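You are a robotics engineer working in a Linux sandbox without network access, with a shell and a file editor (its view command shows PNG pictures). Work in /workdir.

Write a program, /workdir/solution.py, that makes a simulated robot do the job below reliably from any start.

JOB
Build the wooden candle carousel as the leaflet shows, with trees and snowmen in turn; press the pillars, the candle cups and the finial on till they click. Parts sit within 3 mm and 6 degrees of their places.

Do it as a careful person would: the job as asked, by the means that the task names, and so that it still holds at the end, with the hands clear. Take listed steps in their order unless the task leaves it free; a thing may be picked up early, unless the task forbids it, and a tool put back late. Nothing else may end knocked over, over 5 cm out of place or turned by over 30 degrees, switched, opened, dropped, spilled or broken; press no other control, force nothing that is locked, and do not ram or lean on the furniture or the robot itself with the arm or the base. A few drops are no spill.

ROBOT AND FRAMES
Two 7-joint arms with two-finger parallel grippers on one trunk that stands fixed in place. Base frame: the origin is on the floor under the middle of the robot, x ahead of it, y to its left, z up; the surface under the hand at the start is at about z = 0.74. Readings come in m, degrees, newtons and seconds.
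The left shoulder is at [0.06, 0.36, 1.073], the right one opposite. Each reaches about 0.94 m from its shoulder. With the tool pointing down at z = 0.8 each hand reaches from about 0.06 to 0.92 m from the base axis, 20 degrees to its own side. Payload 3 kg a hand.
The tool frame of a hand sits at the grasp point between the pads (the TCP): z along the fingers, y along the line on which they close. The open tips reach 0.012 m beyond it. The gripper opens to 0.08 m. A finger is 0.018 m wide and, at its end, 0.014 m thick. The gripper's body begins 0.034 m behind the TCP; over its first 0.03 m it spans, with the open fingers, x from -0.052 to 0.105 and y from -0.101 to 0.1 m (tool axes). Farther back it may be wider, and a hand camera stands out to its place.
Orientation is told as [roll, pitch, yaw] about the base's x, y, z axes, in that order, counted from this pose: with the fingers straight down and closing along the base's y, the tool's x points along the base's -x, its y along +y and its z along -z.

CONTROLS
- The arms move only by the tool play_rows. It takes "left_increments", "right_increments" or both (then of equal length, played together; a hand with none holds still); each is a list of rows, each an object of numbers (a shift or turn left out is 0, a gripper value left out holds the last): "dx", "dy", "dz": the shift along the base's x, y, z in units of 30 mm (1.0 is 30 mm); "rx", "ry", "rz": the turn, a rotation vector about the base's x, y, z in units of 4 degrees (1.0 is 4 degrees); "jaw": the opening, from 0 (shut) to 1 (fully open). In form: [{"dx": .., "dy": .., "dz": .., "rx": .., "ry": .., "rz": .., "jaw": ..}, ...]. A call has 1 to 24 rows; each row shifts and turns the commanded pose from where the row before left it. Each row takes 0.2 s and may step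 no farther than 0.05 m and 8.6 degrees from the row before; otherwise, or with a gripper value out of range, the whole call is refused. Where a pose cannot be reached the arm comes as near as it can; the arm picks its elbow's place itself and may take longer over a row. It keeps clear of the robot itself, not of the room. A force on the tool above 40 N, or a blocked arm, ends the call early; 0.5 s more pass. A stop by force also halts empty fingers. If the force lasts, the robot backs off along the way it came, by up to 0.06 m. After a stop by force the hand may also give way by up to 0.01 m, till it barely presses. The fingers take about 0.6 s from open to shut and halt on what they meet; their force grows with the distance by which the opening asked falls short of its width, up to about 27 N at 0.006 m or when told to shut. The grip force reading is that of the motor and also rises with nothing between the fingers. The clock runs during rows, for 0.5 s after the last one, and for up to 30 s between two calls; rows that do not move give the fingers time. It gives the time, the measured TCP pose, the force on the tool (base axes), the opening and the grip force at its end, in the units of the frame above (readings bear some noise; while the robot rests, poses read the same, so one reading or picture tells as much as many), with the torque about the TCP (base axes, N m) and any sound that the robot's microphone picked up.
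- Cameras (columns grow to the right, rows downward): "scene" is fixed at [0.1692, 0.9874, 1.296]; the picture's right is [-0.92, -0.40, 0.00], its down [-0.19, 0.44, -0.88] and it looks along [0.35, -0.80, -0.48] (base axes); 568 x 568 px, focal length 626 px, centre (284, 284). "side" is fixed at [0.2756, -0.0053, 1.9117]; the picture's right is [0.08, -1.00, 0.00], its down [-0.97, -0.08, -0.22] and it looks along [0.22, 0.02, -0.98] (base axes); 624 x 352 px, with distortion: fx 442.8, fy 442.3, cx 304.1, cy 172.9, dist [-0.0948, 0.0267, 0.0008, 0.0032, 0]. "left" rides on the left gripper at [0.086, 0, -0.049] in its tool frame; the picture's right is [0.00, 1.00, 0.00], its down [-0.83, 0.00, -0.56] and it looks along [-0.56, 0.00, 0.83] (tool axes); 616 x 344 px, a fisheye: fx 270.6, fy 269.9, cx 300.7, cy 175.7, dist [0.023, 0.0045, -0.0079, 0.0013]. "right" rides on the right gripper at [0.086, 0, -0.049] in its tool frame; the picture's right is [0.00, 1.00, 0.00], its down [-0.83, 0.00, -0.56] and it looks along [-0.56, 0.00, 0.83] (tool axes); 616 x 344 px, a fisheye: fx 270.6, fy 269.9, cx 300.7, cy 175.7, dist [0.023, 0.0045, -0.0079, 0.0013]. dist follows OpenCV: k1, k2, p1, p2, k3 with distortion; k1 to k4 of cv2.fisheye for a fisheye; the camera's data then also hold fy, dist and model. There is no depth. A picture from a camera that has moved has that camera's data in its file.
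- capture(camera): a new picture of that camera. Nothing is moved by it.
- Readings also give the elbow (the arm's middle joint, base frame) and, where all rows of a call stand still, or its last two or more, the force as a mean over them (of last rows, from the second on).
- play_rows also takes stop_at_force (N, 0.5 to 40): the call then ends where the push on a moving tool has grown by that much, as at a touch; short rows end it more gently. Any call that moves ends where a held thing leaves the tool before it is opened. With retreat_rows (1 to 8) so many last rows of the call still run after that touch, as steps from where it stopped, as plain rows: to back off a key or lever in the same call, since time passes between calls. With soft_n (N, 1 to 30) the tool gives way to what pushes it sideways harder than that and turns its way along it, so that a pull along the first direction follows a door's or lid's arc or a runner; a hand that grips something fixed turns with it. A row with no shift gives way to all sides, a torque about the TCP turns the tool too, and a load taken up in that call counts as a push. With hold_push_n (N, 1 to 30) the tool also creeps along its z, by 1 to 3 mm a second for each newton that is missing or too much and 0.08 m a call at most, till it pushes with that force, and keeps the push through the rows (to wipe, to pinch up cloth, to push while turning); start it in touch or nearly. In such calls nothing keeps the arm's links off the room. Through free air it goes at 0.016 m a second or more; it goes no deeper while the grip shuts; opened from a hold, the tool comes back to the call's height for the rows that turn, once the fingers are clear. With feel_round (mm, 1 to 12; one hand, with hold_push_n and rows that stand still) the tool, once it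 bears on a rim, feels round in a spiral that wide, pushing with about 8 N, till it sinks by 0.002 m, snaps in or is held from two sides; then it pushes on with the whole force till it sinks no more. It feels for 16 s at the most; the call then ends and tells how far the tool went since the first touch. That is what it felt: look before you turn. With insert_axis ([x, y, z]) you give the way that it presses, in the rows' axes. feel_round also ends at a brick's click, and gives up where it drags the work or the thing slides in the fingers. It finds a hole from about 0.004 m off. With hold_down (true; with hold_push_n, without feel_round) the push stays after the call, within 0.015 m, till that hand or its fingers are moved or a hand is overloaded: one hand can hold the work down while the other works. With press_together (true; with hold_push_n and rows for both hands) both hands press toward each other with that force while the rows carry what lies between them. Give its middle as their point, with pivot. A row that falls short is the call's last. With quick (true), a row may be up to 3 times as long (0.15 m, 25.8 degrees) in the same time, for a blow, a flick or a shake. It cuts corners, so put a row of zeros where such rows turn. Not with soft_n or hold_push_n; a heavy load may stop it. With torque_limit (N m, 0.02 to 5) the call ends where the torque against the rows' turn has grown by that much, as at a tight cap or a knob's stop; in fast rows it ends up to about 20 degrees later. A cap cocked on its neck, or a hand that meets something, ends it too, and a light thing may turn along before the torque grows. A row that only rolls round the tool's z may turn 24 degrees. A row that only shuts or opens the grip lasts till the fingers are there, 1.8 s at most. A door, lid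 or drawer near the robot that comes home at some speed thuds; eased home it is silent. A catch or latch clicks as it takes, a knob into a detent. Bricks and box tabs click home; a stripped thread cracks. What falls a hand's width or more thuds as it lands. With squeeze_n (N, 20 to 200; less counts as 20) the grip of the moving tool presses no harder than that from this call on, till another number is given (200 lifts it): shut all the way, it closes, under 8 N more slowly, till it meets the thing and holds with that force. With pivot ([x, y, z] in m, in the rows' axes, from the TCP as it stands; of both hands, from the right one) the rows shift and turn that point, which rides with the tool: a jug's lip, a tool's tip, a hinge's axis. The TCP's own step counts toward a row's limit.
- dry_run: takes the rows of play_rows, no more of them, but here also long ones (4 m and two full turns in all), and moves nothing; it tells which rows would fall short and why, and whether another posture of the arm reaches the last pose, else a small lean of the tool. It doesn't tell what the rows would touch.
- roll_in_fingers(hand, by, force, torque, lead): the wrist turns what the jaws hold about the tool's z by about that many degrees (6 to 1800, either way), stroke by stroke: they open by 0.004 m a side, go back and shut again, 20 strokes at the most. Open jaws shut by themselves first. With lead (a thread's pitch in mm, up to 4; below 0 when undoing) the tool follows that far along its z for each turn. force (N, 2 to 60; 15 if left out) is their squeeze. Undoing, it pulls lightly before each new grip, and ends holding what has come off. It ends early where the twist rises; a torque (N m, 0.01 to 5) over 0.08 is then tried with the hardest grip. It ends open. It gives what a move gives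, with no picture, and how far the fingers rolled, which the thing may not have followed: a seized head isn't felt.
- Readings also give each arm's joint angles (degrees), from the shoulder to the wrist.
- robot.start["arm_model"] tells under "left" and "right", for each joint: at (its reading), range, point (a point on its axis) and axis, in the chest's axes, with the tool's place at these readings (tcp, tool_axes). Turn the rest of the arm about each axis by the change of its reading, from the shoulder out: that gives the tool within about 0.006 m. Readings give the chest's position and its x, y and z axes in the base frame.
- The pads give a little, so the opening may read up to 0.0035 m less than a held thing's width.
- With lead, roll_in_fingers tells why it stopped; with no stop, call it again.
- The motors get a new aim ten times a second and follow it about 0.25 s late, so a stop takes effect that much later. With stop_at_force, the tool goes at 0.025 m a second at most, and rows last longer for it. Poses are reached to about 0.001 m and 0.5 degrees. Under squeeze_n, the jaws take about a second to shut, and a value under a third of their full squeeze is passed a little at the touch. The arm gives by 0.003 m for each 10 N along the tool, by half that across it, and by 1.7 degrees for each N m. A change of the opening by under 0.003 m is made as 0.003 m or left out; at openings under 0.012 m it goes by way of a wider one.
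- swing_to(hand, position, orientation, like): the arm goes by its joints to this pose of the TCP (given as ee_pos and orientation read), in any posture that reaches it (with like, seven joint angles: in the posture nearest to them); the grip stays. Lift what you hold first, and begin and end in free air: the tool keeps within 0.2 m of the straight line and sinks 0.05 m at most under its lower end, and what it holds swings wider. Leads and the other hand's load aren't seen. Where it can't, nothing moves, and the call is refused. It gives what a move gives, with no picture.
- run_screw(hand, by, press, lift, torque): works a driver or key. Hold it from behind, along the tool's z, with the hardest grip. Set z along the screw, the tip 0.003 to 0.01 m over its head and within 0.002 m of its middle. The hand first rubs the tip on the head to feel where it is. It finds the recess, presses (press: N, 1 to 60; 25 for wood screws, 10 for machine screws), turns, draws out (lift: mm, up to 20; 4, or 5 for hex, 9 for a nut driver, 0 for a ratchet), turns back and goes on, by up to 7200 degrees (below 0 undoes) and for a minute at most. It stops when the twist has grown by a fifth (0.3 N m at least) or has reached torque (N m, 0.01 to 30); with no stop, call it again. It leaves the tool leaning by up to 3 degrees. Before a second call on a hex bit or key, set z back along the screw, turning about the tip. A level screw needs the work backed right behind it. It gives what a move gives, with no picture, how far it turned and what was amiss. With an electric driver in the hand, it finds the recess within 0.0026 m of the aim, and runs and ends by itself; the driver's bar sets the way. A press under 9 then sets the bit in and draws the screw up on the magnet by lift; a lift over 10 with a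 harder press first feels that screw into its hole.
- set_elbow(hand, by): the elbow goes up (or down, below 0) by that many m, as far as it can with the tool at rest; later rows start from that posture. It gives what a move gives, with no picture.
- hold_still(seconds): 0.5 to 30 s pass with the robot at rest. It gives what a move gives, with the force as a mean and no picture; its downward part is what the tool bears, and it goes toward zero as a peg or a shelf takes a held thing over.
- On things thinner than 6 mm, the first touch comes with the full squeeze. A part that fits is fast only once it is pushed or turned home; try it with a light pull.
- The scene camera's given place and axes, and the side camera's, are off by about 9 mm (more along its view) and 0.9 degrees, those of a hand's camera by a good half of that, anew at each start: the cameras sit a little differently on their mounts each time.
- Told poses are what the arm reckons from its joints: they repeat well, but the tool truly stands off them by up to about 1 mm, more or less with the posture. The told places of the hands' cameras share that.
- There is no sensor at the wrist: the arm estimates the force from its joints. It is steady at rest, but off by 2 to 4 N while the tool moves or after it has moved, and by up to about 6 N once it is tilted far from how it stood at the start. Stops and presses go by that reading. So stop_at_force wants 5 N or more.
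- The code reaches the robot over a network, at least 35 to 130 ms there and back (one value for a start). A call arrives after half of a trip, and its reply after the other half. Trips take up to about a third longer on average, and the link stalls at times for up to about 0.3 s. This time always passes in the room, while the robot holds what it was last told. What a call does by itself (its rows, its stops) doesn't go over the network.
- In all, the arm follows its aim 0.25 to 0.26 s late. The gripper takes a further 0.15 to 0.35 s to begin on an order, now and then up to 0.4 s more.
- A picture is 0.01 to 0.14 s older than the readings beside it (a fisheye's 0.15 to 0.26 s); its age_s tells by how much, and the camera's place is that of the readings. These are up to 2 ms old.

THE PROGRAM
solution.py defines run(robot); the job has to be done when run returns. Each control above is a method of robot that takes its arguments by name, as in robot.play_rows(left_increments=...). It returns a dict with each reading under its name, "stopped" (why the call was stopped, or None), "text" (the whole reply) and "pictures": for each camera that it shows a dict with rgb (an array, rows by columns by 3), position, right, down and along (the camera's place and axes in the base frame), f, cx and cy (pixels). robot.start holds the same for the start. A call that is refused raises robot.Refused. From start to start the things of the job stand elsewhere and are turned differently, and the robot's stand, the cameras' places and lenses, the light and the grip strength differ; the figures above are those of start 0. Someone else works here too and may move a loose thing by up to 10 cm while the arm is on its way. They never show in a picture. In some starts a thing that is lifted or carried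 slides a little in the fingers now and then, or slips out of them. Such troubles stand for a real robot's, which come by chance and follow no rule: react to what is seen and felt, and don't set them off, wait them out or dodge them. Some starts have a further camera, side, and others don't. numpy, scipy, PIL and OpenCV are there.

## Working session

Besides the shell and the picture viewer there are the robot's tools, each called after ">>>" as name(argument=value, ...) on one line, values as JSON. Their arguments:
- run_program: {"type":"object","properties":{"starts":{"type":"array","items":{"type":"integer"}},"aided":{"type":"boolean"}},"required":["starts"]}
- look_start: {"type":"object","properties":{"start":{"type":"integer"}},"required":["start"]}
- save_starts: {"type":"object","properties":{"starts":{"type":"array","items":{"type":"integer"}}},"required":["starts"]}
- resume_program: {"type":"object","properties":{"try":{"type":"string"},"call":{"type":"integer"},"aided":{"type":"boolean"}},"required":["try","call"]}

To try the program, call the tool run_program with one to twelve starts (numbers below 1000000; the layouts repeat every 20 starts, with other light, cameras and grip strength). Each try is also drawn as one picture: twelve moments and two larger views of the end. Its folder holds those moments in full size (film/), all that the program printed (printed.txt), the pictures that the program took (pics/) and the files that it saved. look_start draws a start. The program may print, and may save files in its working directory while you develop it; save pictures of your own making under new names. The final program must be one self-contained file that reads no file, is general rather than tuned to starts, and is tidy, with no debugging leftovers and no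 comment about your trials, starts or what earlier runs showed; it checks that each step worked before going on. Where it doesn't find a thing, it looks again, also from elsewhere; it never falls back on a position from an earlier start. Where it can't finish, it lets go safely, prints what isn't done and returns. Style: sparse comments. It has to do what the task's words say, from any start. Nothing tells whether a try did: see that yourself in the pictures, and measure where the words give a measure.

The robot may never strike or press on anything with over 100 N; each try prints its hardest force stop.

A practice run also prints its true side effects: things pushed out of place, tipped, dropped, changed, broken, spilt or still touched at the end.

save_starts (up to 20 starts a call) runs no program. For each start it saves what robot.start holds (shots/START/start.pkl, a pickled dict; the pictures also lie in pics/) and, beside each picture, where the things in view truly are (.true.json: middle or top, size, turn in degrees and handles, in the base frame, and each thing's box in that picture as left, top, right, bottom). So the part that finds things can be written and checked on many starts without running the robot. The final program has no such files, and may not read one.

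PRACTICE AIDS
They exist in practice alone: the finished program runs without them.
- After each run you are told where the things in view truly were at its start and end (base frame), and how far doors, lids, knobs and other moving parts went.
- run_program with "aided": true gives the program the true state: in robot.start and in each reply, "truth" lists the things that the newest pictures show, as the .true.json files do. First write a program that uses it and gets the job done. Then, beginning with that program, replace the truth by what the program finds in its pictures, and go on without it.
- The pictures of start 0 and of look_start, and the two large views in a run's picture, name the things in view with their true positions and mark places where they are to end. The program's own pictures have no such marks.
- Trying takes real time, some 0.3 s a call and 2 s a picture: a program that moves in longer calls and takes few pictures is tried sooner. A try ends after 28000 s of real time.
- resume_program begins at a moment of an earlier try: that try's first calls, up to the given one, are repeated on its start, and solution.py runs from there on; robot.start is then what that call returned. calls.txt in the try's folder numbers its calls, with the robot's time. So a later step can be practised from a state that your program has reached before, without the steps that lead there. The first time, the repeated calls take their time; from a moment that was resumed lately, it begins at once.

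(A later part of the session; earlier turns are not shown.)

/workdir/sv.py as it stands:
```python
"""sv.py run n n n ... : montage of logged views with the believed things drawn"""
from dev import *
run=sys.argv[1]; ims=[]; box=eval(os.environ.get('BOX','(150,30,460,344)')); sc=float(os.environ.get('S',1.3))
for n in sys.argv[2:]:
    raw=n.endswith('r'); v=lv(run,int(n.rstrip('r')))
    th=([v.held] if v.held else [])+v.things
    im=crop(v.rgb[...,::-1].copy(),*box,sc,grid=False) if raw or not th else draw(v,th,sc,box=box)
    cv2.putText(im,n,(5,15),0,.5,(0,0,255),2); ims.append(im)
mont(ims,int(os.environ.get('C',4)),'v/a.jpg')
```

```bash
cd /workdir && for s in 101 102 103 104 105; do python3 lg.py 008_start$s; done
```

```text
008_start101
 #1
136 l turntable c0.0 p0/0: #21 P-0.2 C0.8 [0.0 -0.2 -0.6] 0.2
170 l tree c0.5 p-36/-36: #26 P1.0 C0.8 [-0.4 0.3 0.7] 0.7
211 r tree c1.2 p-36/-36: #31 P1.1 C0.8 [-0.3 -0.8 1.1] 0.2
261 r snowman c2.3 p-33/-33: #38 P0.1 C0.9 [0.1 0.2 -0.0] 0.4
305 l snowman c1.1 p-33/-33: #43 P0.2 C0.9 [-0.3 -0.4 0.0] 0.4
346 r pillar c0.0 p-8/-8: #48 P1.7 !snap18 C0.9 [0.3 -0.4 0.9] 0.1
382 r pillar c0.0 p-8/-8: #53 P1.6 !snap18 C0.8 [0.7 -0.3 0.9] 0.0
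425 l pillar c0.0 p-8/-8: #58 P1.5 !snap18 C0.7 [0.6 0.3 1.0] 0.1
463 l pillar c0.0 p-8/-8: #63 P1.6 !snap18 C0.8 [0.4 0.5 0.8] 0.1
505 r cup c0.4 p-8/-8: #68 SLID0.9 [2.4 0.1 -1.4] [0.7 2.8 0.1] P1.4 !snap18 C0.9 [0.5 -0.1 0.7] 0.2
548 l cup c1.0 p-8/-8: #73 SLID0.8 [-0.1 0.0 -0.2] [0.3 1.5 0.0] P1.8 !snap18 C0.8 [0.1 0.2 0.4] 0.2
585 l cup c1.0 p-24/-24: #78 h.63 SLID0.9 [2.6 -0.0 -1.3] [1.6 1.7 -0.1] P1.2 !snap18 C0.9 [0.0 0.0 0.8] 0.3
631 r cup c1.2 p-16/-16: #83 P1.6 !snap18 C0.9 [-0.0 -0.2 0.7] 0.0
678 l candle c0.3 p-8/-8: #88 SLID0.9 [-3.8 0.0 1.2] [-0.3 -4.1 0.1] P1.4 C0.8 [0.1 0.2 1.2] 0.3
721 r candle c0.4 p-8/-8: #93 P0.6 C0.9 [-0.1 -0.1 0.8] 0.2
760 l candle c0.5 p-8/-8: #98 P-0.0 C0.9 [0.1 0.2 -0.2] 0.3
803 r candle c0.8 p-8/-8: #103 P0.7 C0.9 [-0.2 0.2 1.3] 0.2
843 l frame c2.0 p-16/-16: #108 h.67 P0.2 C0.7 [0.0 0.4 -0.2] 0.3
888 l fan c0.9 p8/8: #113 P-1.5 t.64 C0.8 [-0.5 -0.3 -1.3] 0.1
934 r finial c3.5 p24/23: #118
962 r finial c0.4 p-30/55: #120 P1.4 !snap18 C1.0 [-0.2 -0.0 -0.2] 0.9
008_start102
 #1
134 l turntable c0.0 p0/0: #21 P-0.5 C0.8 [0.6 0.0 -1.2] 0.3
161 l snowman c0.6 p-36/-36: #26 P0.5 C0.9 [0.0 0.6 1.4] 0.0
200 r snowman c0.9 p-36/-36: #31 P0.8 C0.9 [0.2 -0.5 1.3] 0.0
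234 r tree c4.4 p-30/-30: #36 P0.6 C0.8 [0.2 0.0 -0.1] 0.1
286 l tree c2.5 p-16/-16: #41
319 l tree c3.1 p-33/-33: #43 P0.5 C0.8 [-0.3 -0.1 -0.1] 0.2
358 r pillar c0.0 p-8/-8: #48 P1.6 !snap18 C0.8 [-0.0 -0.3 0.9] 0.1
403 l pillar c0.0 p-8/-8: #53 h.61 P1.7 !snap18 C0.9 [0.0 0.3 0.6] 0.0
441 l pillar c0.0 p-8/-8: #58 P1.4 !snap18 C0.8 [0.4 0.0 0.3] 0.1
475 l pillar c0.0 p-8/-8: #63 P1.5 !snap18 C0.8 [0.0 0.2 0.4] 0.0
515 r cup c0.5 p-16/-16: #68 P0.8 !snap18 C0.9 [0.0 -0.1 0.4] 0.3
563 l cup c0.8 p-16/-16: #73 SLID0.8 [0.3 -0.4 0.4] [-0.5 1.7 0.0] P1.5 !snap18 C0.9 [0.0 -0.1 0.3] 0.0
611 r cup c0.9 p-16/-16: #78 SLID0.8 [0.8 0.4 -0.2] [0.4 1.9 0.0] P8.6 P7.2 P1.8 !snap18 C0.9 [-0.0 0.1 0.5] 0.1
659 l cup c1.9 p24/24: #83 P1.2 !snap18 C0.9 [0.3 -0.1 -0.1] 0.2
693 l candle c0.3 p-8/-8: #88 P10.5 P0.6 C1.0 [0.4 0.3 1.9] 0.5
731 l candle c0.3 p-8/-8: #93 P0.5 C0.9 [0.4 0.3 1.0] 0.1
769 r candle c0.3 p-8/-8: #98 P0.7 C0.9 [0.2 -0.1 0.7] 0.1
798 r candle c0.6 p-8/-8: #103 P0.5 C0.9 [-0.3 0.0 1.1] 0.3
840 l frame c1.4 p-16/-16: #108 h.69 h.67 h.69 P-0.3 C0.8 [-0.2 -0.2 0.0] 0.1
881 l fan c0.8 p8/8: #113 P-1.2 C0.8 [0.2 -0.1 -1.4] 0.1
922 l finial c0.3 p-24/59: #118 SLID1.0 [0.2 -0.2 1.7] [-0.0 0.0 -0.0] P2.6 !snap18 C1.0 [-0.1 -0.0 0.4] 0.4
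008_start103
 #1
151 l turntable c0.0 p0/0: #21 P-0.1 C0.8 [0.8 0.4 -1.1] 0.4
178 l snowman c0.5 p-36/-36: #26 SLID0.9 [-1.2 -0.1 -0.4] [0.5 -2.3 -0.0] P0.6 C0.9 [0.6 0.0 1.1] 0.1
226 r tree c1.1 p-33/-33: #31 P0.4 C0.8 [-0.1 0.3 0.0] 0.7
260 r snowman c3.6 p-33/-33: #36 h.66 P0.2 C0.9 [0.0 0.6 0.6] 0.3
318 r tree c1.9 p-33/-33: #43 P0.7 C0.8 [0.0 0.1 -0.4] 0.8
346 r pillar c0.0 p-8/-8: #48 at0.64 P1.4 !snap18 C0.7 [-0.1 -0.7 0.6] 0.0
381 r pillar c0.0 p-8/-8: #53 at0.58 P1.5 !snap18 C0.9 [0.0 -0.2 0.8] 0.1
424 l pillar c0.0 p-8/-8: #58 P1.8 !snap18 C0.8 [-0.2 0.0 0.8] 0.2
458 l pillar c0.0 p-8/-8: #63 P1.5 !snap18 C0.8 [0.0 0.4 0.7] 0.0
489 l cup c0.3 p-8/-8: #68 SLID0.9 [0.9 -0.4 -0.5] [-0.5 2.0 0.3] P1.2 !snap18 C0.9 [-0.3 0.0 0.8] 0.2
533 r cup c0.7 p-8/-8: #73 SLID0.8 [1.7 0.1 -0.9] [0.3 2.7 0.0] P1.1 !snap30 C0.9 [0.0 -0.1 0.7] 0.2
581 l cup c1.3 p-8/-8: #78 SLID0.8 [0.9 -0.0 -0.5] [-0.0 1.8 0.1] P1.2 !snap18 C0.9 [-0.1 0.0 0.4] 0.2
627 r cup c1.4 p-16/-16: #83 SLID0.9 [-0.0 0.4 0.3] [-0.5 -2.8 -0.2] P0.8 !snap30 C0.8 [0.0 -0.5 0.4] 0.3
682 l candle c0.3 p-8/-8: #88 P1.1 C0.9 [0.1 0.2 1.6] 0.4
725 r candle c0.4 p-8/-8: #93 P1.1 C0.9 [-0.1 0.0 0.1] 0.0
759 r candle c0.4 p-8/-8: #98 P0.6 C0.9 [0.0 -0.2 1.2] 0.4
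800 l candle c0.6 p-8/-8: #103 P11.6 P1.0 C0.9 [0.2 -0.1 1.0] 0.4
835 l frame c1.3 p-16/-16: #108 h.64 h.69 P0.4 C0.8 [0.6 -0.2 0.0] 0.4
877 l fan c0.8 p8/8: #113 P-2.5 C0.8 [0.1 0.0 -2.3] 0.1
921 l finial c0.5 p-30/57: #118 P9.0 P9.5 P9.3 P0.9 !snap18 C1.0 [0.0 -0.0 -0.6] 0.4
008_start104
 #1
136 l turntable c0.0 p0/0: #21 P-0.5 C0.9 [-0.1 -0.0 -1.0] 0.2
178 r tree c0.6 p-36/-36: #26 P1.0 C0.8 [0.6 -0.6 1.1] 0.3
225 l snowman c0.6 p-36/-36: #31 P0.5 C0.9 [0.0 0.5 0.6] 0.1
258 l tree c1.2 p-33/-33: #36 P0.7 C0.8 [-0.4 0.1 0.3] 0.2
314 l snowman c3.0 p-33/-33: #43 P0.2 C0.9 [0.3 -0.1 0.1] 0.1
357 r pillar c0.0 p-8/-8: #48 at0.63 P1.5 !snap18 C0.8 [0.3 -0.3 0.5] 0.1
402 l pillar c0.0 p-8/-8: #53 at0.64 h.55 P1.8 !snap18 C0.8 [-0.0 0.6 0.8] 0.0
448 r pillar c0.0 p-8/-8: #58 P1.4 !snap18 C0.8 [-0.4 0.0 0.4] 0.2
482 r pillar c0.0 p-8/-8: #63 P1.3 !snap18 C0.9 [0.3 0.0 0.8] 0.2
517 r cup c0.4 p-8/-8: #68 P1.7 !snap18 C0.9 [0.0 -0.1 0.5] 0.4
550 r cup c0.4 p-8/-8: #73 P1.0 !snap18 C0.9 [0.2 0.0 0.5] 0.1
596 l cup c0.9 p-8/-8: #78 SLID0.9 [2.9 0.5 -1.2] [-0.4 2.6 -0.0] P1.1 !snap18 C0.9 [-0.0 0.0 0.6] 0.3
637 l cup c1.9 p24/24: #83 P1.3 !snap18 C0.8 [0.1 0.0 -0.0] 0.2
678 l candle c0.3 p-8/-8: #88 P0.6 C0.9 [0.0 0.2 1.4] 0.5
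716 l candle c0.4 p-8/-8: #93 SLID0.9 [-3.8 0.2 1.6] [0.2 -3.0 -0.1] P1.8 C0.9 [0.3 -0.1 1.0] 0.3
757 r candle c0.4 p-8/-8: #98 P1.3 C0.9 [-0.0 -0.1 1.2] 0.3
790 r candle c0.8 p-8/-8: #103 P1.3 C0.9 [-0.2 -0.0 1.2] 0.4
830 l frame c1.5 p-16/-16: #108 P0.0 C0.8 [-0.2 0.2 -0.2] 0.1
874 l fan c0.7 p8/8: #113 h.08 SLID0.8 [-0.9 0.4 0.2] [0.1 -0.0 7.9] P-1.5 C0.8 [0.2 -0.3 -1.7] 0.1
922 r finial c2.8 p-24/61: #118 SLID0.9 [-1.0 -0.1 1.7] [-0.0 0.0 -0.0] P1.6 !snap18 C0.9 [-0.1 0.1 -0.9] 0.6
008_start105
 #1
154 l turntable c0.0 p0/0: #21 P-0.2 C0.8 [0.1 0.0 -0.8] 0.3
185 l snowman c1.1 p-36/-36: #26 SLID0.8 [-0.7 1.1 -0.1] [-0.2 -0.8 0.0] P0.7 C0.8 [0.6 -0.0 1.2] 0.3
220 l tree c2.4 p-33/-33: #31 P0.3 C0.8 [0.4 -0.0 0.5] 0.9
273 l snowman c1.1 p-33/-33: #38 P0.4 C0.9 [0.1 -0.0 0.3] 0.3
302 l tree c2.1 p-8/-8: #43
349 l tree c3.1 p-33/-33: #47 SLID0.9 [-0.5 0.3 0.5] [-0.8 -0.5 -0.1] P0.4 C0.8 [-0.2 -0.4 -0.6] 1.0
389 r pillar c0.0 p-8/-8: #52 at0.58 P2.4 !snap18 C0.8 [0.3 -0.2 0.9] 0.0
423 r pillar c0.0 p-8/-8: #57 at0.63 P1.8 !snap18 C0.8 [0.3 -0.0 0.8] 0.0
465 l pillar c0.0 p-8/-8: #62 P1.6 !snap18 C0.7 [0.2 0.4 0.8] 0.0
510 r pillar c0.1 p-8/-8: #67 P1.6 !snap18 C0.8 [-0.6 0.3 1.4] 0.1
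559 l cup c0.4 p-16/-16: #72 P1.9 !snap18 C0.9 [-0.0 0.2 0.7] 0.2
605 r cup c0.6 p-16/-16: #77 TROUBLE the cup was missed
695 r cup c0.5 p-16/-16: #88 SLID0.9 [-0.3 -0.0 -0.7] [0.3 -2.3 0.1] P1.4 !snap18 C0.8 [0.1 -0.2 0.5] 0.2
746 l cup c1.0 p-24/-24: #93 SLID0.9 [-0.4 0.0 -0.2] [1.0 -2.3 0.1] h.62 P0.9 !snap18 C0.9 [0.1 0.1 0.5] 0.2
788 l cup c17.5 p-16/50: #98 !stopped in row 6 (left hand): the held thing left the tool;  TROUBLE the left arm stopped: stopped in row 6 (left hand): the held thing left the tool; the commanded pose is now the measured one
866 r cup c0.9 p-16/-16: #109 h.67 SLID0.9 [-0.4 -0.1 -0.2] [-0.1 -2.5 -0.1] P1.3 !snap18 C0.9 [0.1 0.0 0.5] 0.1
929 l candle c0.3 p-8/-8: #114 SLID0.9 [-1.9 0.5 1.2] [-0.4 -1.4 -0.0] P1.2 C0.9 [0.2 -0.2 1.2] 0.3
971 r candle c0.4 p-8/-8: #119 P0.5 C0.9 [0.3 -0.1 0.6] 0.2
1001 r candle c0.6 p-8/-8: #124 P0.5 C0.9 [-0.2 0.1 1.0] 0.4
1046 l candle c0.8 p-16/-16: #129 P0.8 C0.9 [0.4 0.1 0.4] 0.4
1082 l frame c1.5 p-16/-16: #134 h.67 P-0.0 C0.8 [0.0 -0.8 -0.4] 0.3
1127 l fan c1.1 p16/16: #139 P-1.4 t.64 C0.8 [0.0 -0.0 -1.1] 0.2
1170 l finial c0.8 p-30/52: #144 SLID0.9 [0.7 0.1 1.7] [0.1 0.0 -0.0] P1.4 !snap18 C1.0 [-0.1 -0.0 -1.3] 0.1
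```

```bash
cd /workdir && awk '$1>=604 && $1<700' runs/008_start105/log.txt | grep -E -v "found|dry" | cut -c1-220 | head -24;  awk '$1>=604 && $1<880' runs/008_start105/log.txt | grep -E "found cup|move|at pick" | cut -c1-320; awk '$1>=788 && $1<815' runs/008_start105/log.txt | cut -c1-200 | head -30; BOX="(100,0,516,344)" S=1.1 C=3 python3 sv.py 008_start105 77 88 89 98 99 109
```

```text
605.0   play l 7  [419.1 658.2 1099.6|-0.2 -0.1 0.1] F [-0.40 -0.90 -0.90] w35.7 q [-33 -15 -6 131 -2 64 -38]   
605.9   play r 0 elbow [419.5 -661.3 1100.2|-0.4 0.0 -0.1] F [1.60 -1.10 -0.60] w34.1 q [-20 -16 -18 131 -6 64 -35]   [right hand out of reach, approached as far as the arm can]
605.9 move cost 0.6 right <cup 722.9 32.8 740.9 tip0.0 0.0> pick [722.9 32.8 770.5|0.0 -16.0 24.0] -> <cup 375.4 208.7 762.1 tip0.0 0.0> place [375.4 208.7 791.7|0.0 -16.0 12.0]
606.9   play r 0 elbow [419.5 -661.3 1100.2|-0.4 0.0 -0.1] F [1.60 -1.10 -0.60] w34.1 q [-20 -16 -18 131 -6 64 -35]   [right hand out of reach, approached as far as the arm can]
612.3   play r 24  [722.7 31.7 949.4|-0.4 -15.6 24.2] F [2.20 0.40 1.60] w37.1 q [23 40 10 84 -13 42 14]   
614.1   play r 6  [723.2 31.6 830.3|-0.4 -15.8 24.1] F [1.30 1.00 -1.40] w37.1 q [24 50 8 84 -15 31 16]   
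614.1 picture 77
614.1 at pick 0.86 <cup 722.9 32.8 740.9 tip0.0 0.0> <cup 722.7 33.7 740.4 tip0.0 0.0>
616.3   play r 7  [722.8 32.0 782.3|-0.4 -15.8 24.1] F [2.60 0.50 0.20] w37.1 q [25 56 7 81 -15 28 17]   
618.3   play r 7 {'stop_at_force': 8} [722.2 33.7 769.9|-0.4 -15.8 24.1] F [2.50 0.30 1.30] w37.1 q [25 58 7 80 -16 28 17]   
619.5   play r 1  [722.3 33.7 769.8|-0.4 -15.8 24.1] F [2.50 0.20 1.30] w0.0 q [25 58 7 80 -16 28 17]   
619.5 TROUBLE the cup was missed
620.3   play l 1  [419.2 658.1 1099.6|-0.2 -0.1 0.1] F [0.30 -0.70 -0.50] w35.7 q [-33 -15 -6 131 -2 64 -38]   
621.5   play r 1  [722.7 33.7 770.0|-0.4 -15.8 24.1] F [1.50 -0.40 0.50] w30.1 q [25 58 7 80 -16 28 17]   
624.9   play r 14  [722.1 33.3 1000.7|-0.4 -15.8 24.1] F [1.70 1.60 -1.10] w30.1 q [23 36 10 82 -11 47 13]   
629.3   play r 19  [427.0 -380.6 1087.0|0.2 10.0 -0.2] F [0.20 0.80 0.60] w80.0 q [1 -26 -3 141 -2 75 -2]   
629.3 picture 78
633.1   play r 15  [634.0 -340.6 1094.3|0.3 4.9 80.0] F [0.30 0.70 -0.10] w80.0 q [8 4 -5 109 -5 68 -75]   
633.1 picture 79
636.9   play r 15  [637.9 -201.4 1069.8|0.3 24.8 -0.1] F [0.60 -1.20 0.30] w80.0 q [17 26 -5 81 8 98 12]   
636.9 picture 80
640.3   play r 13  [625.0 -87.3 1080.8|0.4 14.9 -69.9] F [1.30 1.20 -1.40] w80.0 q [28 13 -7 101 18 66 84]   
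640.3 picture 81
643.7   play r 13  [437.3 -80.9 1087.3|0.3 9.8 0.0] F [0.50 0.70 1.10] w80.0 q [34 -10 1 126 6 72 32]   
605.9 move cost 0.6 right <cup 722.9 32.8 740.9 tip0.0 0.0> pick [722.9 32.8 770.5|0.0 -16.0 24.0] -> <cup 375.4 208.7 762.1 tip0.0 0.0> place [375.4 208.7 791.7|0.0 -16.0 12.0]
614.1 at pick 0.86 <cup 722.9 32.8 740.9 tip0.0 0.0> <cup 722.7 33.7 740.4 tip0.0 0.0>
667.8 found cup [0.83 <cup 549.7 236.4 762.7 tip0.0 0.0 S> 0.63 <cup 448.3 -197.6 768.8 tip178.0 106.9> 0.61 <cup 450.3 -265.1 740.1 tip0.0 0.0> 0.55 <cup 671.5 109.7 741.1 tip0.0 0.0>]
695.6 move cost 0.5 right <cup 671.5 109.7 741.1 tip0.0 0.0> pick [671.5 109.7 770.7|0.0 -16.0 12.0] -> <cup 376.0 208.2 762.7 tip0.0 0.0> place [376.0 208.2 792.3|0.0 -16.0 12.0]
705.9 at pick 0.87 <cup 671.5 109.7 741.1 tip0.0 0.0> <cup 672.3 111.2 740.6 tip0.0 0.0>
746.6 move cost 1.0 left <cup 450.3 -265.1 740.1 tip0.0 0.0> pick [450.3 -265.1 770.4|0.0 -24.0 -108.0] -> <cup 449.2 309.4 762.0 tip0.0 0.0> place [449.2 309.4 792.3|0.0 -24.0 -84.0]
758.1 at pick 0.89 <cup 450.3 -265.1 740.1 tip0.0 0.0> <cup 450.9 -266.0 740.5 tip0.0 0.0>
788.4 move cost 17.5 left <cup 448.3 -197.6 768.8 tip178.0 106.9> pick [448.3 -197.7 771.5|0.0 -16.0 -120.0] -> <cup 371.0 -89.0 761.2 tip113.0 45.0> place [369.3 -90.8 762.3|0.0 49.6 -135.0]
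799.7 at pick 0.80 <cup 448.3 -197.6 768.8 tip178.0 106.9> <cup 446.5 -201.1 766.4 tip172.9 57.1>
866.0 found cup [0.94 <cup 376.0 208.0 762.8 tip0.0 0.0 S> 0.91 <cup 448.4 309.3 762.8 tip0.0 0.0 S> 0.87 <cup 549.6 236.9 762.8 tip0.0 0.0 S> 0.63 <cup 435.2 -217.1 740.1 tip0.0 0.0>]
866.0 move cost 0.9 right <cup 435.2 -217.1 740.1 tip0.0 0.0> pick [435.2 -217.1 769.7|0.0 -16.0 144.0] -> <cup 477.3 135.7 762.8 tip0.0 0.0> place [477.3 135.7 792.4|0.0 -16.0 96.0]
788.4   play l 8  [447.9 308.7 853.3|0.2 -20.6 -83.9] F [-0.30 -2.10 0.10] w35.5 q [4 1 2 156 50 27 -124]   
788.4 picture 97
788.4 track 0.82 <base 461.9 222.4 741.7 tip0.0 9.1 S>
788.4 check cup 0.98 [0.18 0.13 0.54] 0.21 True
788.4 state 15 real 720
788.4 turn options 99 []
788.4 dry left ok
788.4 move cost 17.5 left <cup 448.3 -197.6 768.8 tip178.0 106.9> pick [448.3 -197.7 771.5|0.0 -16.0 -120.0] -> <cup 371.0 -89.0 761.2 tip113.0 45.0> place [369.3 -90.8 762.3|0.0 49.6 -135.0]
798.6   play l 24  [447.6 -198.4 832.0|0.0 -16.0 -120.0] F [-1.20 -1.90 -1.10] w35.5 q [33 41 22 102 2 34 -72]   
799.7   play l 0 elbow [448.1 -198.4 832.1|0.0 -16.1 -120.0] F [-0.80 -2.40 -0.60] w35.5 q [43 39 11 101 14 35 -80]   [left hand out of reach, approached as far as the arm can]
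799.7 picture 98
799.7 at pick 0.80 <cup 448.3 -197.6 768.8 tip178.0 106.9> <cup 446.5 -201.1 766.4 tip172.9 57.1>
801.9   play l 7  [446.5 -202.1 781.9|0.0 -16.0 -120.0] F [-1.80 -0.60 -0.30] w35.5 q [43 46 12 99 13 31 -80]   
803.9   play l 7 {'stop_at_force': 8} [445.8 -201.5 769.5|0.0 -16.0 -120.0] F [-0.80 -0.20 -0.60] w35.5 q [43 47 12 99 13 30 -80]   
805.1   play l 1  [445.8 -201.5 769.5|0.0 -16.0 -120.0] F [-0.90 -0.30 -0.50] w27.0 q [43 47 12 99 13 30 -80]   
806.6   play l 6  [445.9 -201.6 789.8|0.0 -16.0 -120.0] F [-0.50 -0.50 -0.20] w0.0 q [43 44 12 100 13 31 -80] stopped in row 6 (left hand): the held thing left the tool; the comman  
806.6 TROUBLE the left arm stopped: stopped in row 6 (left hand): the held thing left the tool; the commanded pose is now the measured one
807.8   play l 1  [445.9 -201.7 789.8|0.0 -16.0 -120.0] F [-0.40 -0.60 -0.30] w30.1 q [43 44 12 100 13 31 -80]   
811.0   play l 13  [445.1 -201.7 1000.3|0.0 -16.0 -120.0] F [-1.40 -2.60 -0.60] w30.1 q [40 24 14 99 12 52 -74]   
811.8   play r 1  [420.0 -659.8 1099.8|0.0 0.2 -0.1] F [1.90 0.60 0.50] w35.5 q [-12 -16 -26 130 -8 65 -33]   
812.6   play l 0 elbow [445.1 -201.8 1000.2|0.0 -16.0 -120.0] F [-1.50 -2.40 -0.50] w30.1 q [40 24 14 99 12 52 -74]   [left hand out of reach, approached as far as the arm can]
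```

View /workdir/v/a.jpg

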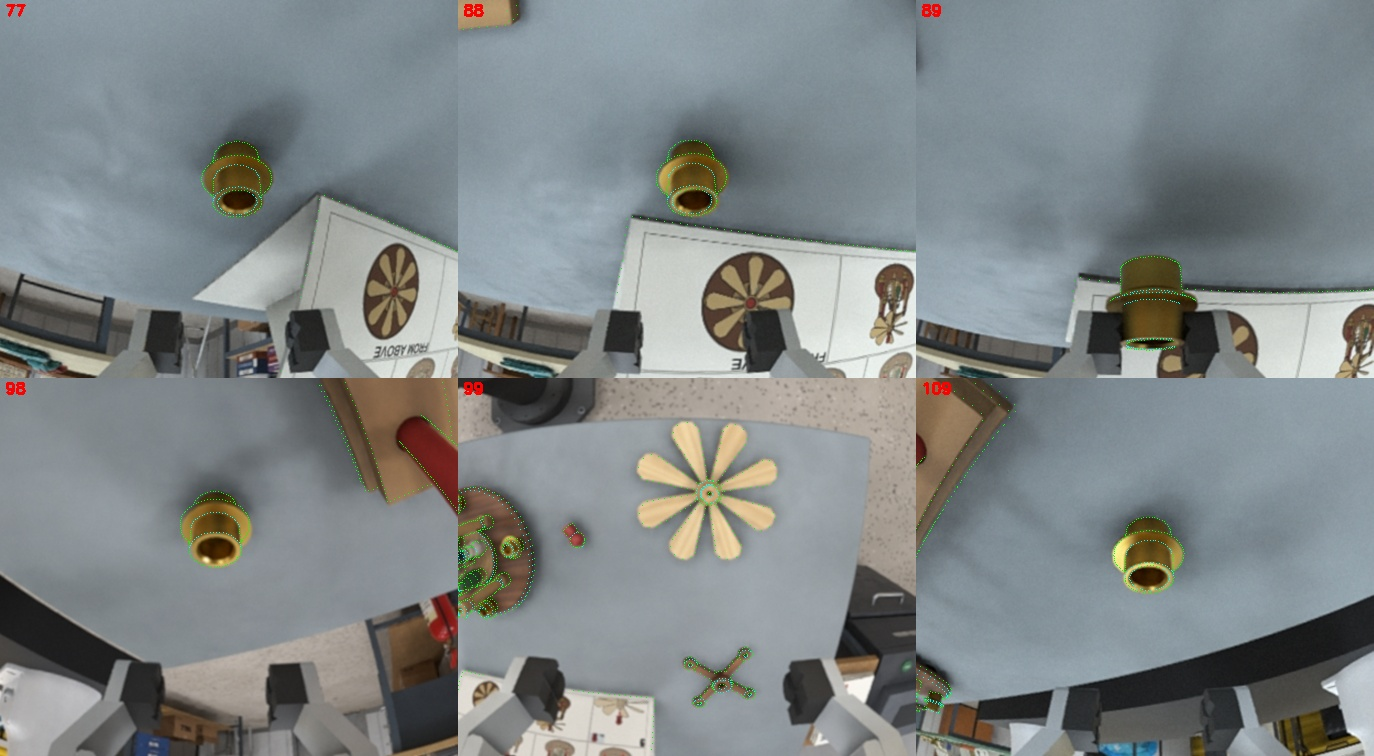

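```bash
cd /workdir && python3 - <<'E'
import re,glob
import numpy as np
for f in sorted(glob.glob('runs/008*/log.txt')):
    print(f); prev=None; mv=''
    for l in open(f):
        if ' move ' in l: mv=re.search(r'<(\w+)',l)[1]
        m=re.search(r'track (\S+) <base (\S+) (\S+) (\S+) tip\S+ (\S+)',l)
        if m:
            p=np.array([float(x) for x in m.groups()[1:]])
            if prev is not None and (np.hypot(*(p-prev)[:2])>2.0 or abs(p[3]-prev[3])>1): print('  ',l.split()[0],mv,np.round(p-prev,1))
            prev=p
        m=re.search(r' F \[(\S+) (\S+) (\S+)\]',l)
        if m and (np.linalg.norm([float(x) for x in m.groups()])>26 or '40' in l.split(' q ')[1].split(']')[1]): print('  ',mv,l[:210].strip())
E
awk '$1>=560 && $1<582' runs/008_start103/log.txt | cut -c1-200 | tail -14
```

```text
runs/008_start100/log.txt
   198.9 tree [ 1.1  0.4 -0.6  1.3]
   244.2 snowman [-1.3 -1.1  1.2 -1.8]
   490.7 snowman [ 0.   1.2 -1.2  1.7]
   522.3 pillar [-0.1 -2.4 -0.4 -2. ]
   pillar 580.6   play r 19 {'stop_at_force': 30} [582.9 -37.0 872.2|-1.0 -8.3 84.3] F [0.10 -1.40 37.50] w19.0 q [25 25 6 118 7 32 -60]
   880.1 pillar [1.7 1.2 0.4 3. ]
   1003.4 pillar [-2.  -1.5  0.7 -0.3]
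runs/008_start101/log.txt
   447.0 pillar [-0.4  0.3  0.2  1.2]
   524.2 cup [ 1.7 -1.4  0.5 -1.3]
   585.8 cup [ 5.   0.4  0.3 -1. ]
   702.0 candle [-0.5  1.3  0.   1.1]
runs/008_start102/log.txt
runs/008_start103/log.txt
   706.7 candle [ 0.2 -2.   0.3  0.2]
runs/008_start104/log.txt
   440.7 pillar [ 2.3  1.7 -0.1 -1.8]
runs/008_start105/log.txt
567.5   play r 19 {'stop_at_force': 30} [602.7 58.4 792.5|-0.1 -11.1 84.1] F [-2.40 -2.50 3.80] w20.8 q [30 44 8 100 6 29 -54] stopped in row 16 (right hand): the force on the tool passed its limit sn
568.2   play r 1  [602.7 58.4 792.5|-0.2 -11.1 84.1] F [-2.30 -2.80 3.70] w20.8 q [30 44 8 100 6 29 -54]   
568.2 pressed True
569.8   play r 1  [602.7 58.4 792.4|-0.2 -11.1 84.1] F [0.20 -1.40 -0.10] w35.8 q [30 44 8 100 6 29 -54]   
572.0   play r 8  [602.8 58.6 851.8|-0.2 -11.1 84.1] F [0.30 -0.70 -1.60] w35.8 q [29 37 8 102 6 34 -53]   
572.0 picture 77
572.0 track 0.85 <base 612.1 146.0 741.8 tip0.0 83.5 S>
572.0 check cup 0.95 [0.03 -0.10 0.71] 0.22 True
572.0 state 12 real 500
579.0   play r 24  [422.6 -652.8 1019.7|-0.2 -0.3 1.0] F [-0.40 -0.50 0.40] w35.8 q [-14 -12 -25 139 -6 52 -35]   
580.5   play r 5  [420.3 -659.4 1098.8|-0.2 -0.3 0.2] F [0.20 -0.40 0.80] w35.8 q [-12 -17 -26 131 -8 64 -34]   
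581.4   play r 0 elbow [420.4 -659.4 1098.7|-0.2 -0.3 0.2] F [0.20 -0.50 0.50] w35.8 q [-12 -17 -26 131 -8 64 -34]   [right hand out of reach, approached as far as the arm can]
581.4 dry left ok
581.4 move cost 1.3 left <cup 416.9 18.4 741.2 tip0.0 0.0> pick [416.9 18.4 769.9|0.0 -8.0 -192.0] -> <cup 699.5 136.0 763.1 tip0.0 0.0> place [699.5 136.0 791.8|0.0 -8.0 -192.0]
```

```bash
cd /workdir && awk '$1>=556 && $1<568' runs/008_start103/log.txt | cut -c1-200 | tail -9; echo;  awk '$1>=555 && $1<587' runs/008_start101/log.txt | cut -c1-200 | tail -22; echo; awk '$1>=428 && $1<449' runs/008_start104/log.txt | cut -c1-200 | tail -18
```

```text
556.1 picture 76
556.1 held cup 0.85 [0.00 -0.12 -0.11]
556.1 track 0.83 <base 611.6 146.4 741.7 tip0.0 83.2 S>
557.8   play r 3  [601.8 57.6 805.1|0.0 -10.8 84.3] F [0.80 -0.60 0.30] w20.8 q [30 42 7 101 6 30 -54]   
557.8 aimed <cup 601.2 59.0 763.0 tip0.0 0.0> [0.10 -0.07 12.05]
560.5   play r 11 {'stop_at_force': 10} [601.6 57.8 794.1|-0.2 -11.0 84.0] F [-0.20 -1.50 3.80] w20.8 q [30 43 7 100 6 29 -54]   
560.5 pushed cup 0 0 [0.02 0.23 1.06]
563.9   play r 14 {'stop_at_force': 18} [602.3 59.2 793.7|-0.2 -11.2 84.0] F [-5.20 -4.10 18.90] w20.8 q [30 44 7 100 6 29 -54]   
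567.5   play r 19 {'stop_at_force': 30} [602.7 58.4 792.5|-0.1 -11.1 84.1] F [-2.40 -2.50 3.80] w20.8 q [30 44 8 100 6 29 -54] stopped in row 16 (right hand): the force on the tool passed its limit sn

571.4 slid 0.88 [-0.12 0.05 -0.26] [0.30 1.58 0.01]
571.4 track 0.76 <base 624.6 134.7 741.6 tip0.0 83.3 S>
574.2   play l 9  [712.0 124.9 806.7|-0.5 -9.6 -180.0] F [-0.20 0.90 2.10] w20.8 q [14 50 6 81 -3 58 -160]   
574.2 aimed <cup 712.0 124.4 762.9 tip0.0 0.0> [0.12 0.41 15.11]
574.2 picture 76
574.2 held cup 0.84 [0.46 0.23 0.05]
574.2 track 0.85 <base 624.5 134.5 741.6 tip0.0 83.2 S>
575.7   play l 3  [712.1 124.0 803.4|-0.5 -9.6 -180.1] F [0.20 0.00 1.50] w20.8 q [14 50 6 81 -3 58 -160]   
575.7 aimed <cup 711.9 124.1 762.9 tip0.0 0.0> [-0.10 -0.42 11.87]
578.5   play l 11 {'stop_at_force': 10} [712.8 124.4 793.3|-0.5 -9.5 -180.1] F [-1.40 0.10 2.60] w20.8 q [14 52 6 80 -3 57 -160]   
578.5 pushed cup 0 0 [0.65 -0.02 1.77]
581.8   play l 14 {'stop_at_force': 18} [714.5 124.1 790.7|-0.4 -9.2 -180.1] F [-3.10 1.80 15.60] w20.7 q [14 52 6 80 -3 57 -160]  snap 
582.6   play l 1  [716.5 123.6 791.3|-0.3 -9.1 -180.2] F [-4.30 0.50 1.30] w20.8 q [14 52 7 79 -3 57 -160]   
582.6 pressed True
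583.6   play l 1  [717.7 123.8 791.1|-0.8 -9.2 -179.8] F [-1.00 1.40 1.40] w35.8 q [14 53 6 79 -3 58 -159]   
585.8   play l 8  [717.4 123.6 850.6|-0.8 -9.2 -179.8] F [-0.50 0.80 1.80] w35.8 q [14 47 7 80 -3 62 -159]   
585.8 picture 77
585.8 track 0.79 <base 629.5 134.9 741.9 tip0.0 82.2 S>
585.8 check cup 0.87 [0.14 0.27 0.44] 0.20 True
585.8 state 12 real 516
585.8 dry left ok
585.8 move cost 1.0 left <cup 430.1 -353.7 741.9 tip0.0 0.0> pick [430.1 -353.7 772.1|0.0 -24.0 -84.0] -> <cup 641.4 222.1 763.2 tip0.0 0.0> place [641.4 222.1 793.4|0.0 -24.0 -96.0]

429.8   play l 3  [639.5 175.1 883.9|0.0 -7.4 -84.4] F [-1.50 1.10 0.30] w18.8 q [-1 25 18 117 -1 37 -68]   
429.8 aimed <pillar 639.1 175.1 763.2 tip0.0 0.0> [0.01 0.14 12.38]
432.6   play l 11 {'stop_at_force': 10} [639.7 175.2 873.3|0.0 -7.4 -84.4] F [-1.70 0.90 4.70] w18.8 q [0 26 18 117 -1 36 -68]   
432.6 pushed pillar 0 0 [0.21 0.24 1.78]
436.0   play l 14 {'stop_at_force': 18} [640.4 174.9 872.1|0.3 -7.5 -84.5] F [-4.20 2.50 19.70] w18.8 q [0 26 18 117 -1 35 -68]  snap 
436.9   play l 1  [644.3 174.9 871.9|0.0 -7.5 -85.1] F [-2.10 2.20 -1.50] w18.8 q [-1 27 18 116 -1 36 -69]   
436.9 pressed True
438.5   play l 1  [644.5 174.7 871.9|0.1 -7.5 -85.2] F [-1.60 1.60 0.70] w33.7 q [-1 27 18 116 -1 36 -69]   
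440.7   play l 8  [644.4 175.3 932.3|0.1 -7.5 -85.1] F [-0.90 1.90 -1.30] w33.7 q [-2 20 19 115 1 43 -70]   
440.7 picture 57
440.7 track 0.87 <base 604.4 122.1 741.8 tip0.0 9.1 S>
440.7 check pillar 0.89 [-0.08 0.66 0.85] 0.08 True
440.7 state 8 real 394
442.5   play l 0 elbow [644.4 175.2 932.2|0.0 -7.5 -85.2] F [-0.90 1.80 -1.30] w33.7 q [-2 20 19 115 1 43 -70]   [left hand out of reach, approached as far as the arm can]
447.5   play l 22  [423.4 660.0 1099.8|-0.2 0.3 -0.4] F [-0.10 1.10 -0.30] w33.7 q [-31 -14 -8 130 -2 65 -38]   
448.4   play r 0 elbow [420.7 -659.1 1100.2|0.5 0.0 0.1] F [0.20 -0.90 1.90] w34.4 q [-15 -16 -23 130 -6 65 -35]   [right hand out of reach, approached as far as the arm can]
448.4 dry right ok
448.4 move cost 0.0 right <pillar 634.8 -69.7 749.7 tip0.0 0.0> pick [634.8 -69.7 857.7|0.0 -8.0 0.0] -> <pillar 551.0 160.9 763.1 tip0.0 0.0> place [551.0 160.9 871.1|0.0 -8.0 0.0]
```

```bash
cd /workdir && for s in 101 104 103; do echo $s; grep -E "play [lr] [0-9]+ +\[4(1|2)[0-9.]+ -?6[56][0-9.]+ (109|110)" runs/008_start$s/log.txt | awk '{printf "%s %s %s %s %s; ", $1,$3,$5,$6,$7} END {print ""}' | sed 's/|[-0-9.]*//g'; done; grep -B1 -A2 "stop_at_force': 18" runs/008_start10[1245]/log.txt | grep play | sed 's/.*log.txt.//' | cut -c1-110 | awk '{print}' | head -48
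```

```text
101
7.1 r [420.1 -660.7 1099.9; 33.8 l [420.8 659.1 1100.5; 107.2 r [420.1 -662.7 1100.1; 210.1 l [421.1 660.3 1100.8; 211.1 l [421.2 660.3 1100.8; 302.8 r [420.0 -663.4 1099.7; 345.4 l [421.3 659.4 1100.4; 423.6 r [420.5 -661.0 1099.4; 503.8 l [422.3 660.6 1100.6; 546.4 r [418.6 -660.8 1099.5; 630.4 l [422.2 659.1 1100.1; 676.2 r [419.1 -659.5 1099.8; 719.7 l [423.2 659.3 1099.8; 756.5 r [419.3 -659.2 1099.8; 800.9 l [423.7 660.6 1099.6; 843.1 r [419.6 -659.5 1100.1; 934.0 l [419.7 658.8 1098.1; 996.5 l [419.7 658.5 1098.2; 997.8 l [420.4 659.8 1100.2; 1005.1 r [420.5 -660.4 1099.5; 
104
7.2 r [420.5 -660.4 1099.7; 32.5 l [420.6 659.1 1100.3; 107.1 r [422.9 -659.5 1099.9; 176.4 l [422.4 660.9 1100.7; 177.4 l [422.4 660.8 1100.3; 224.0 r [422.7 -659.5 1100.8; 355.2 l [424.2 660.2 1100.3; 356.0 l [424.3 660.2 1100.2; 400.4 r [420.6 -659.1 1100.3; 447.5 l [423.4 660.0 1099.8; 593.5 r [418.9 -660.0 1099.7; 756.8 l [419.9 661.9 1099.6; 826.5 r [419.6 -660.8 1101.5; 922.1 l [419.4 660.4 1099.0; 963.4 l [419.7 660.5 1098.8; 964.7 l [420.4 660.4 1099.9; 970.9 r [419.8 -659.9 1099.5; 971.9 r [419.6 -659.9 1099.9; 
103
7.6 l [420.4 660.4 1100.2; 30.7 r [420.2 -660.4 1100.4; 80.4 l [421.4 660.0 1099.5; 124.7 r [418.9 -660.3 1099.9; 224.4 l [419.6 661.0 1100.7; 420.9 r [420.6 -659.8 1101.1; 533.8 l [419.8 660.3 1100.1; 580.5 r [420.3 -659.4 1098.8; 626.1 l [419.6 660.7 1099.8; 678.5 r [421.2 -660.6 1100.4; 725.0 l [419.5 660.6 1099.4; 799.7 r [419.4 -658.7 1099.4; 976.2 l [420.3 659.6 1100.7; 979.9 r [419.7 -658.8 1098.8; 982.0 r [420.4 -660.0 1100.1; 
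376.0   play r 14 {'stop_at_force': 18} [572.7 92.6 871.6|-0.1 -7.6 72.1] F [-2.00 -1.20 -0.30] w19.2 q [28 36
376.8   play r 1  [572.0 91.9 871.6|-0.2 -7.7 72.1] F [0.70 -0.70 -0.90] w19.2 q [28 35 15 102 -7 37 -28]   
410.4   play r 14 {'stop_at_force': 18} [665.3 83.5 871.6|-0.4 -7.6 83.7] F [-3.50 -3.60 18.80] w18.9 q [25 47
411.2   play r 1  [664.8 82.5 871.6|-0.6 -7.7 83.6] F [1.00 -1.80 2.20] w18.9 q [25 47 13 81 -6 48 -46]   
457.9   play l 14 {'stop_at_force': 18} [673.9 176.3 872.2|-0.3 -7.5 -107.8] F [-3.40 -0.40 20.50] w18.7 q [3 
458.7   play l 1  [675.0 176.4 872.2|-0.6 -7.5 -107.9] F [-2.10 -1.70 0.70] w18.7 q [3 32 13 106 1 44 -94]   
492.0   play l 14 {'stop_at_force': 18} [584.1 185.9 871.2|0.0 -7.9 -84.0] F [-6.50 2.70 22.20] w19.3 q [5 18 
492.9   play l 1  [585.1 186.8 871.3|-0.3 -7.9 -84.1] F [-3.90 1.30 2.40] w19.3 q [5 18 12 129 7 31 -74]   
534.5   play r 14 {'stop_at_force': 18} [614.5 45.2 792.2|-0.3 -10.5 83.8] F [-3.40 -0.90 16.20] w20.8 q [36 4
535.2   play r 1  [614.0 45.0 792.4|-0.3 -10.3 83.7] F [2.20 3.90 0.70] w20.8 q [36 44 -1 99 16 31 -61]   
581.8   play l 14 {'stop_at_force': 18} [714.5 124.1 790.7|-0.4 -9.2 -180.1] F [-3.10 1.80 15.60] w20.7 q [14 
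582.6   play l 1  [716.5 123.6 791.3|-0.3 -9.1 -180.2] F [-4.30 0.50 1.30] w20.8 q [14 52 7 79 -3 57 -160]   
619.3   play l 14 {'stop_at_force': 18} [641.0 224.5 792.5|-0.1 -25.9 -95.9] F [-4.10 1.80 19.40] w20.3 q [-10
620.0   play l 1  [642.0 224.0 792.9|-0.3 -25.9 -95.9] F [-4.80 0.70 3.70] w20.3 q [-9 37 19 115 28 33 -113]  
663.0   play r 14 {'stop_at_force': 18} [541.8 149.2 793.1|-0.1 -16.3 -0.4] F [1.00 -1.50 0.70] w20.8 q [64 47
663.7   play r 1  [541.8 149.2 793.1|0.0 -16.2 -0.4] F [0.30 -2.40 1.30] w20.8 q [64 47 -17 98 -1 26 54]   
991.5   play r 14 {'stop_at_force': 18} [625.0 139.5 972.2|-0.7 55.0 143.5] F [-0.80 -1.80 16.70] w20.6 q [60 
992.3   play r 1  [623.7 140.0 972.2|-0.7 55.1 143.5] F [-0.20 -1.80 0.70] w20.6 q [60 45 -11 76 -52 69 -67]  
389.0   play r 14 {'stop_at_force': 18} [561.7 134.5 871.7|-0.3 -7.8 84.1] F [-0.80 -1.40 0.70] w19.0 q [29 39
389.8   play r 1  [561.3 134.2 871.7|-0.2 -7.5 84.1] F [1.20 0.70 0.30] w19.0 q [29 39 17 95 -8 41 -36]   
435.2   play l 14 {'stop_at_force': 18} [648.2 233.0 871.4|0.9 -7.9 -84.6] F [-1.40 -0.60 0.80] w19.0 q [-3 25
436.0   play l 1  [647.1 233.4 871.5|0.5 -7.8 -84.5] F [-0.20 -0.50 0.10] w19.0 q [-3 25 14 118 2 35 -77]   
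469.7   play l 14 {'stop_at_force': 18} [653.2 139.2 870.9|-0.4 -7.5 -179.9] F [1.10 1.10 3.90] w19.4 q [5 34 
470.6   play l 1  [652.4 139.0 870.9|-0.3 -7.5 -180.1] F [3.20 -1.60 3.30] w19.4 q [5 34 17 102 -9 53 -155]   
503.3   play l 14 {'stop_at_force': 18} [553.8 227.5 871.8|0.0 -8.4 -84.0] F [-0.30 -1.00 1.80] w18.8 q [9 12 
504.1   play l 1  [553.4 227.3 871.8|0.0 -8.3 -84.0] F [1.00 0.60 1.50] w18.8 q [9 12 5 137 14 28 -82]   
545.3   play r 14 {'stop_at_force': 18} [515.7 178.0 792.1|0.0 -14.3 0.0] F [0.90 0.00 -0.90] w20.5 q [43 47 9
546.0   play r 1  [515.8 177.9 792.1|0.2 -14.1 -0.1] F [0.90 0.50 -1.40] w20.5 q [43 47 9 94 -32 34 74]   
600.8   play l 14 {'stop_at_force': 18} [597.7 270.8 792.6|-0.1 -17.9 -95.9] F [-0.80 -2.20 1.90] w20.1 q [-2 
601.6   play l 1  [597.7 270.9 792.6|-0.1 -18.0 -95.9] F [-0.80 -2.50 1.90] w20.1 q [-2 29 10 126 29 29 -116] 
646.5   play r 14 {'stop_at_force': 18} [607.7 95.5 792.5|0.0 -18.4 96.0] F [1.60 1.00 1.60] w20.9 q [29 48 11
647.3   play r 1  [607.7 95.4 792.5|0.0 -18.5 95.9] F [1.00 1.20 1.60] w20.9 q [29 48 11 94 16 31 -74]   
689.8   play l 14 {'stop_at_force': 18} [692.1 188.8 792.8|0.0 23.2 -0.3] F [-2.10 -1.80 1.30] w20.5 q [12 53 
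690.6   play l 1  [692.0 189.0 792.8|0.0 23.1 -0.3] F [0.00 -3.30 0.50] w20.5 q [12 53 2 76 4 73 12]   
956.7   play l 14 {'stop_at_force': 18} [600.8 180.4 973.1|0.9 60.0 -119.4] F [-1.60 3.00 0.10] w20.7 q [65 20
957.5   play l 1  [600.3 181.3 973.0|0.7 59.6 -119.5] F [-0.60 2.20 -0.70] w20.7 q [65 20 -34 121 -58 63 -50] 
388.3   play r 14 {'stop_at_force': 18} [565.6 64.8 872.3|-0.2 -7.9 107.9] F [0.00 -0.80 1.30] w18.3 q [31 33 
389.1   play r 1  [565.7 64.9 872.3|-0.2 -7.9 107.9] F [-0.50 -1.50 0.90] w18.3 q [31 33 8 104 4 40 -73]   
436.0   play l 14 {'stop_at_force': 18} [640.4 174.9 872.1|0.3 -7.5 -84.5] F [-4.20 2.50 19.70] w18.8 q [0 26 
436.9   play l 1  [644.3 174.9 871.9|0.0 -7.5 -85.1] F [-2.10 2.20 -1.50] w18.8 q [-1 27 18 116 -1 36 -69]   
478.0   play r 14 {'stop_at_force': 18} [551.2 160.7 871.1|0.4 -8.3 0.3] F [-5.30 -3.00 22.10] w19.0 q [39 41 
478.8   play r 1  [550.7 161.5 871.0|0.4 -8.5 0.2] F [-2.80 -2.50 6.30] w19.0 q [39 40 10 92 -18 44 59]   
512.1   play r 14 {'stop_at_force': 18} [659.7 83.4 870.9|0.0 -8.2 108.2] F [-4.10 -3.70 19.50] w18.8 q [28 48
512.9   play r 1  [660.8 83.8 870.9|0.2 -8.1 108.3] F [-1.70 -4.50 4.80] w18.8 q [28 48 9 77 1 53 -75]   
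546.7   play r 14 {'stop_at_force': 18} [520.4 108.3 791.6|0.2 -8.9 12.0] F [-1.30 -1.60 4.00] w19.9 q [55 40 
547.5   play r 1  [520.4 108.3 791.6|0.2 -8.9 12.0] F [-0.90 -1.00 3.00] w19.9 q [55 40 -9 108 2 25 34]   
581.5   play r 14 {'stop_at_force': 18} [620.3 35.4 791.9|-0.1 -7.8 96.3] F [-2.20 -1.20 3.30] w20.0 q [42 45 
582.3   play r 1  [620.3 35.4 791.9|0.1 -7.5 96.3] F [-2.60 -0.50 2.30] w20.0 q [42 45 -8 96 21 38 -76]   
```

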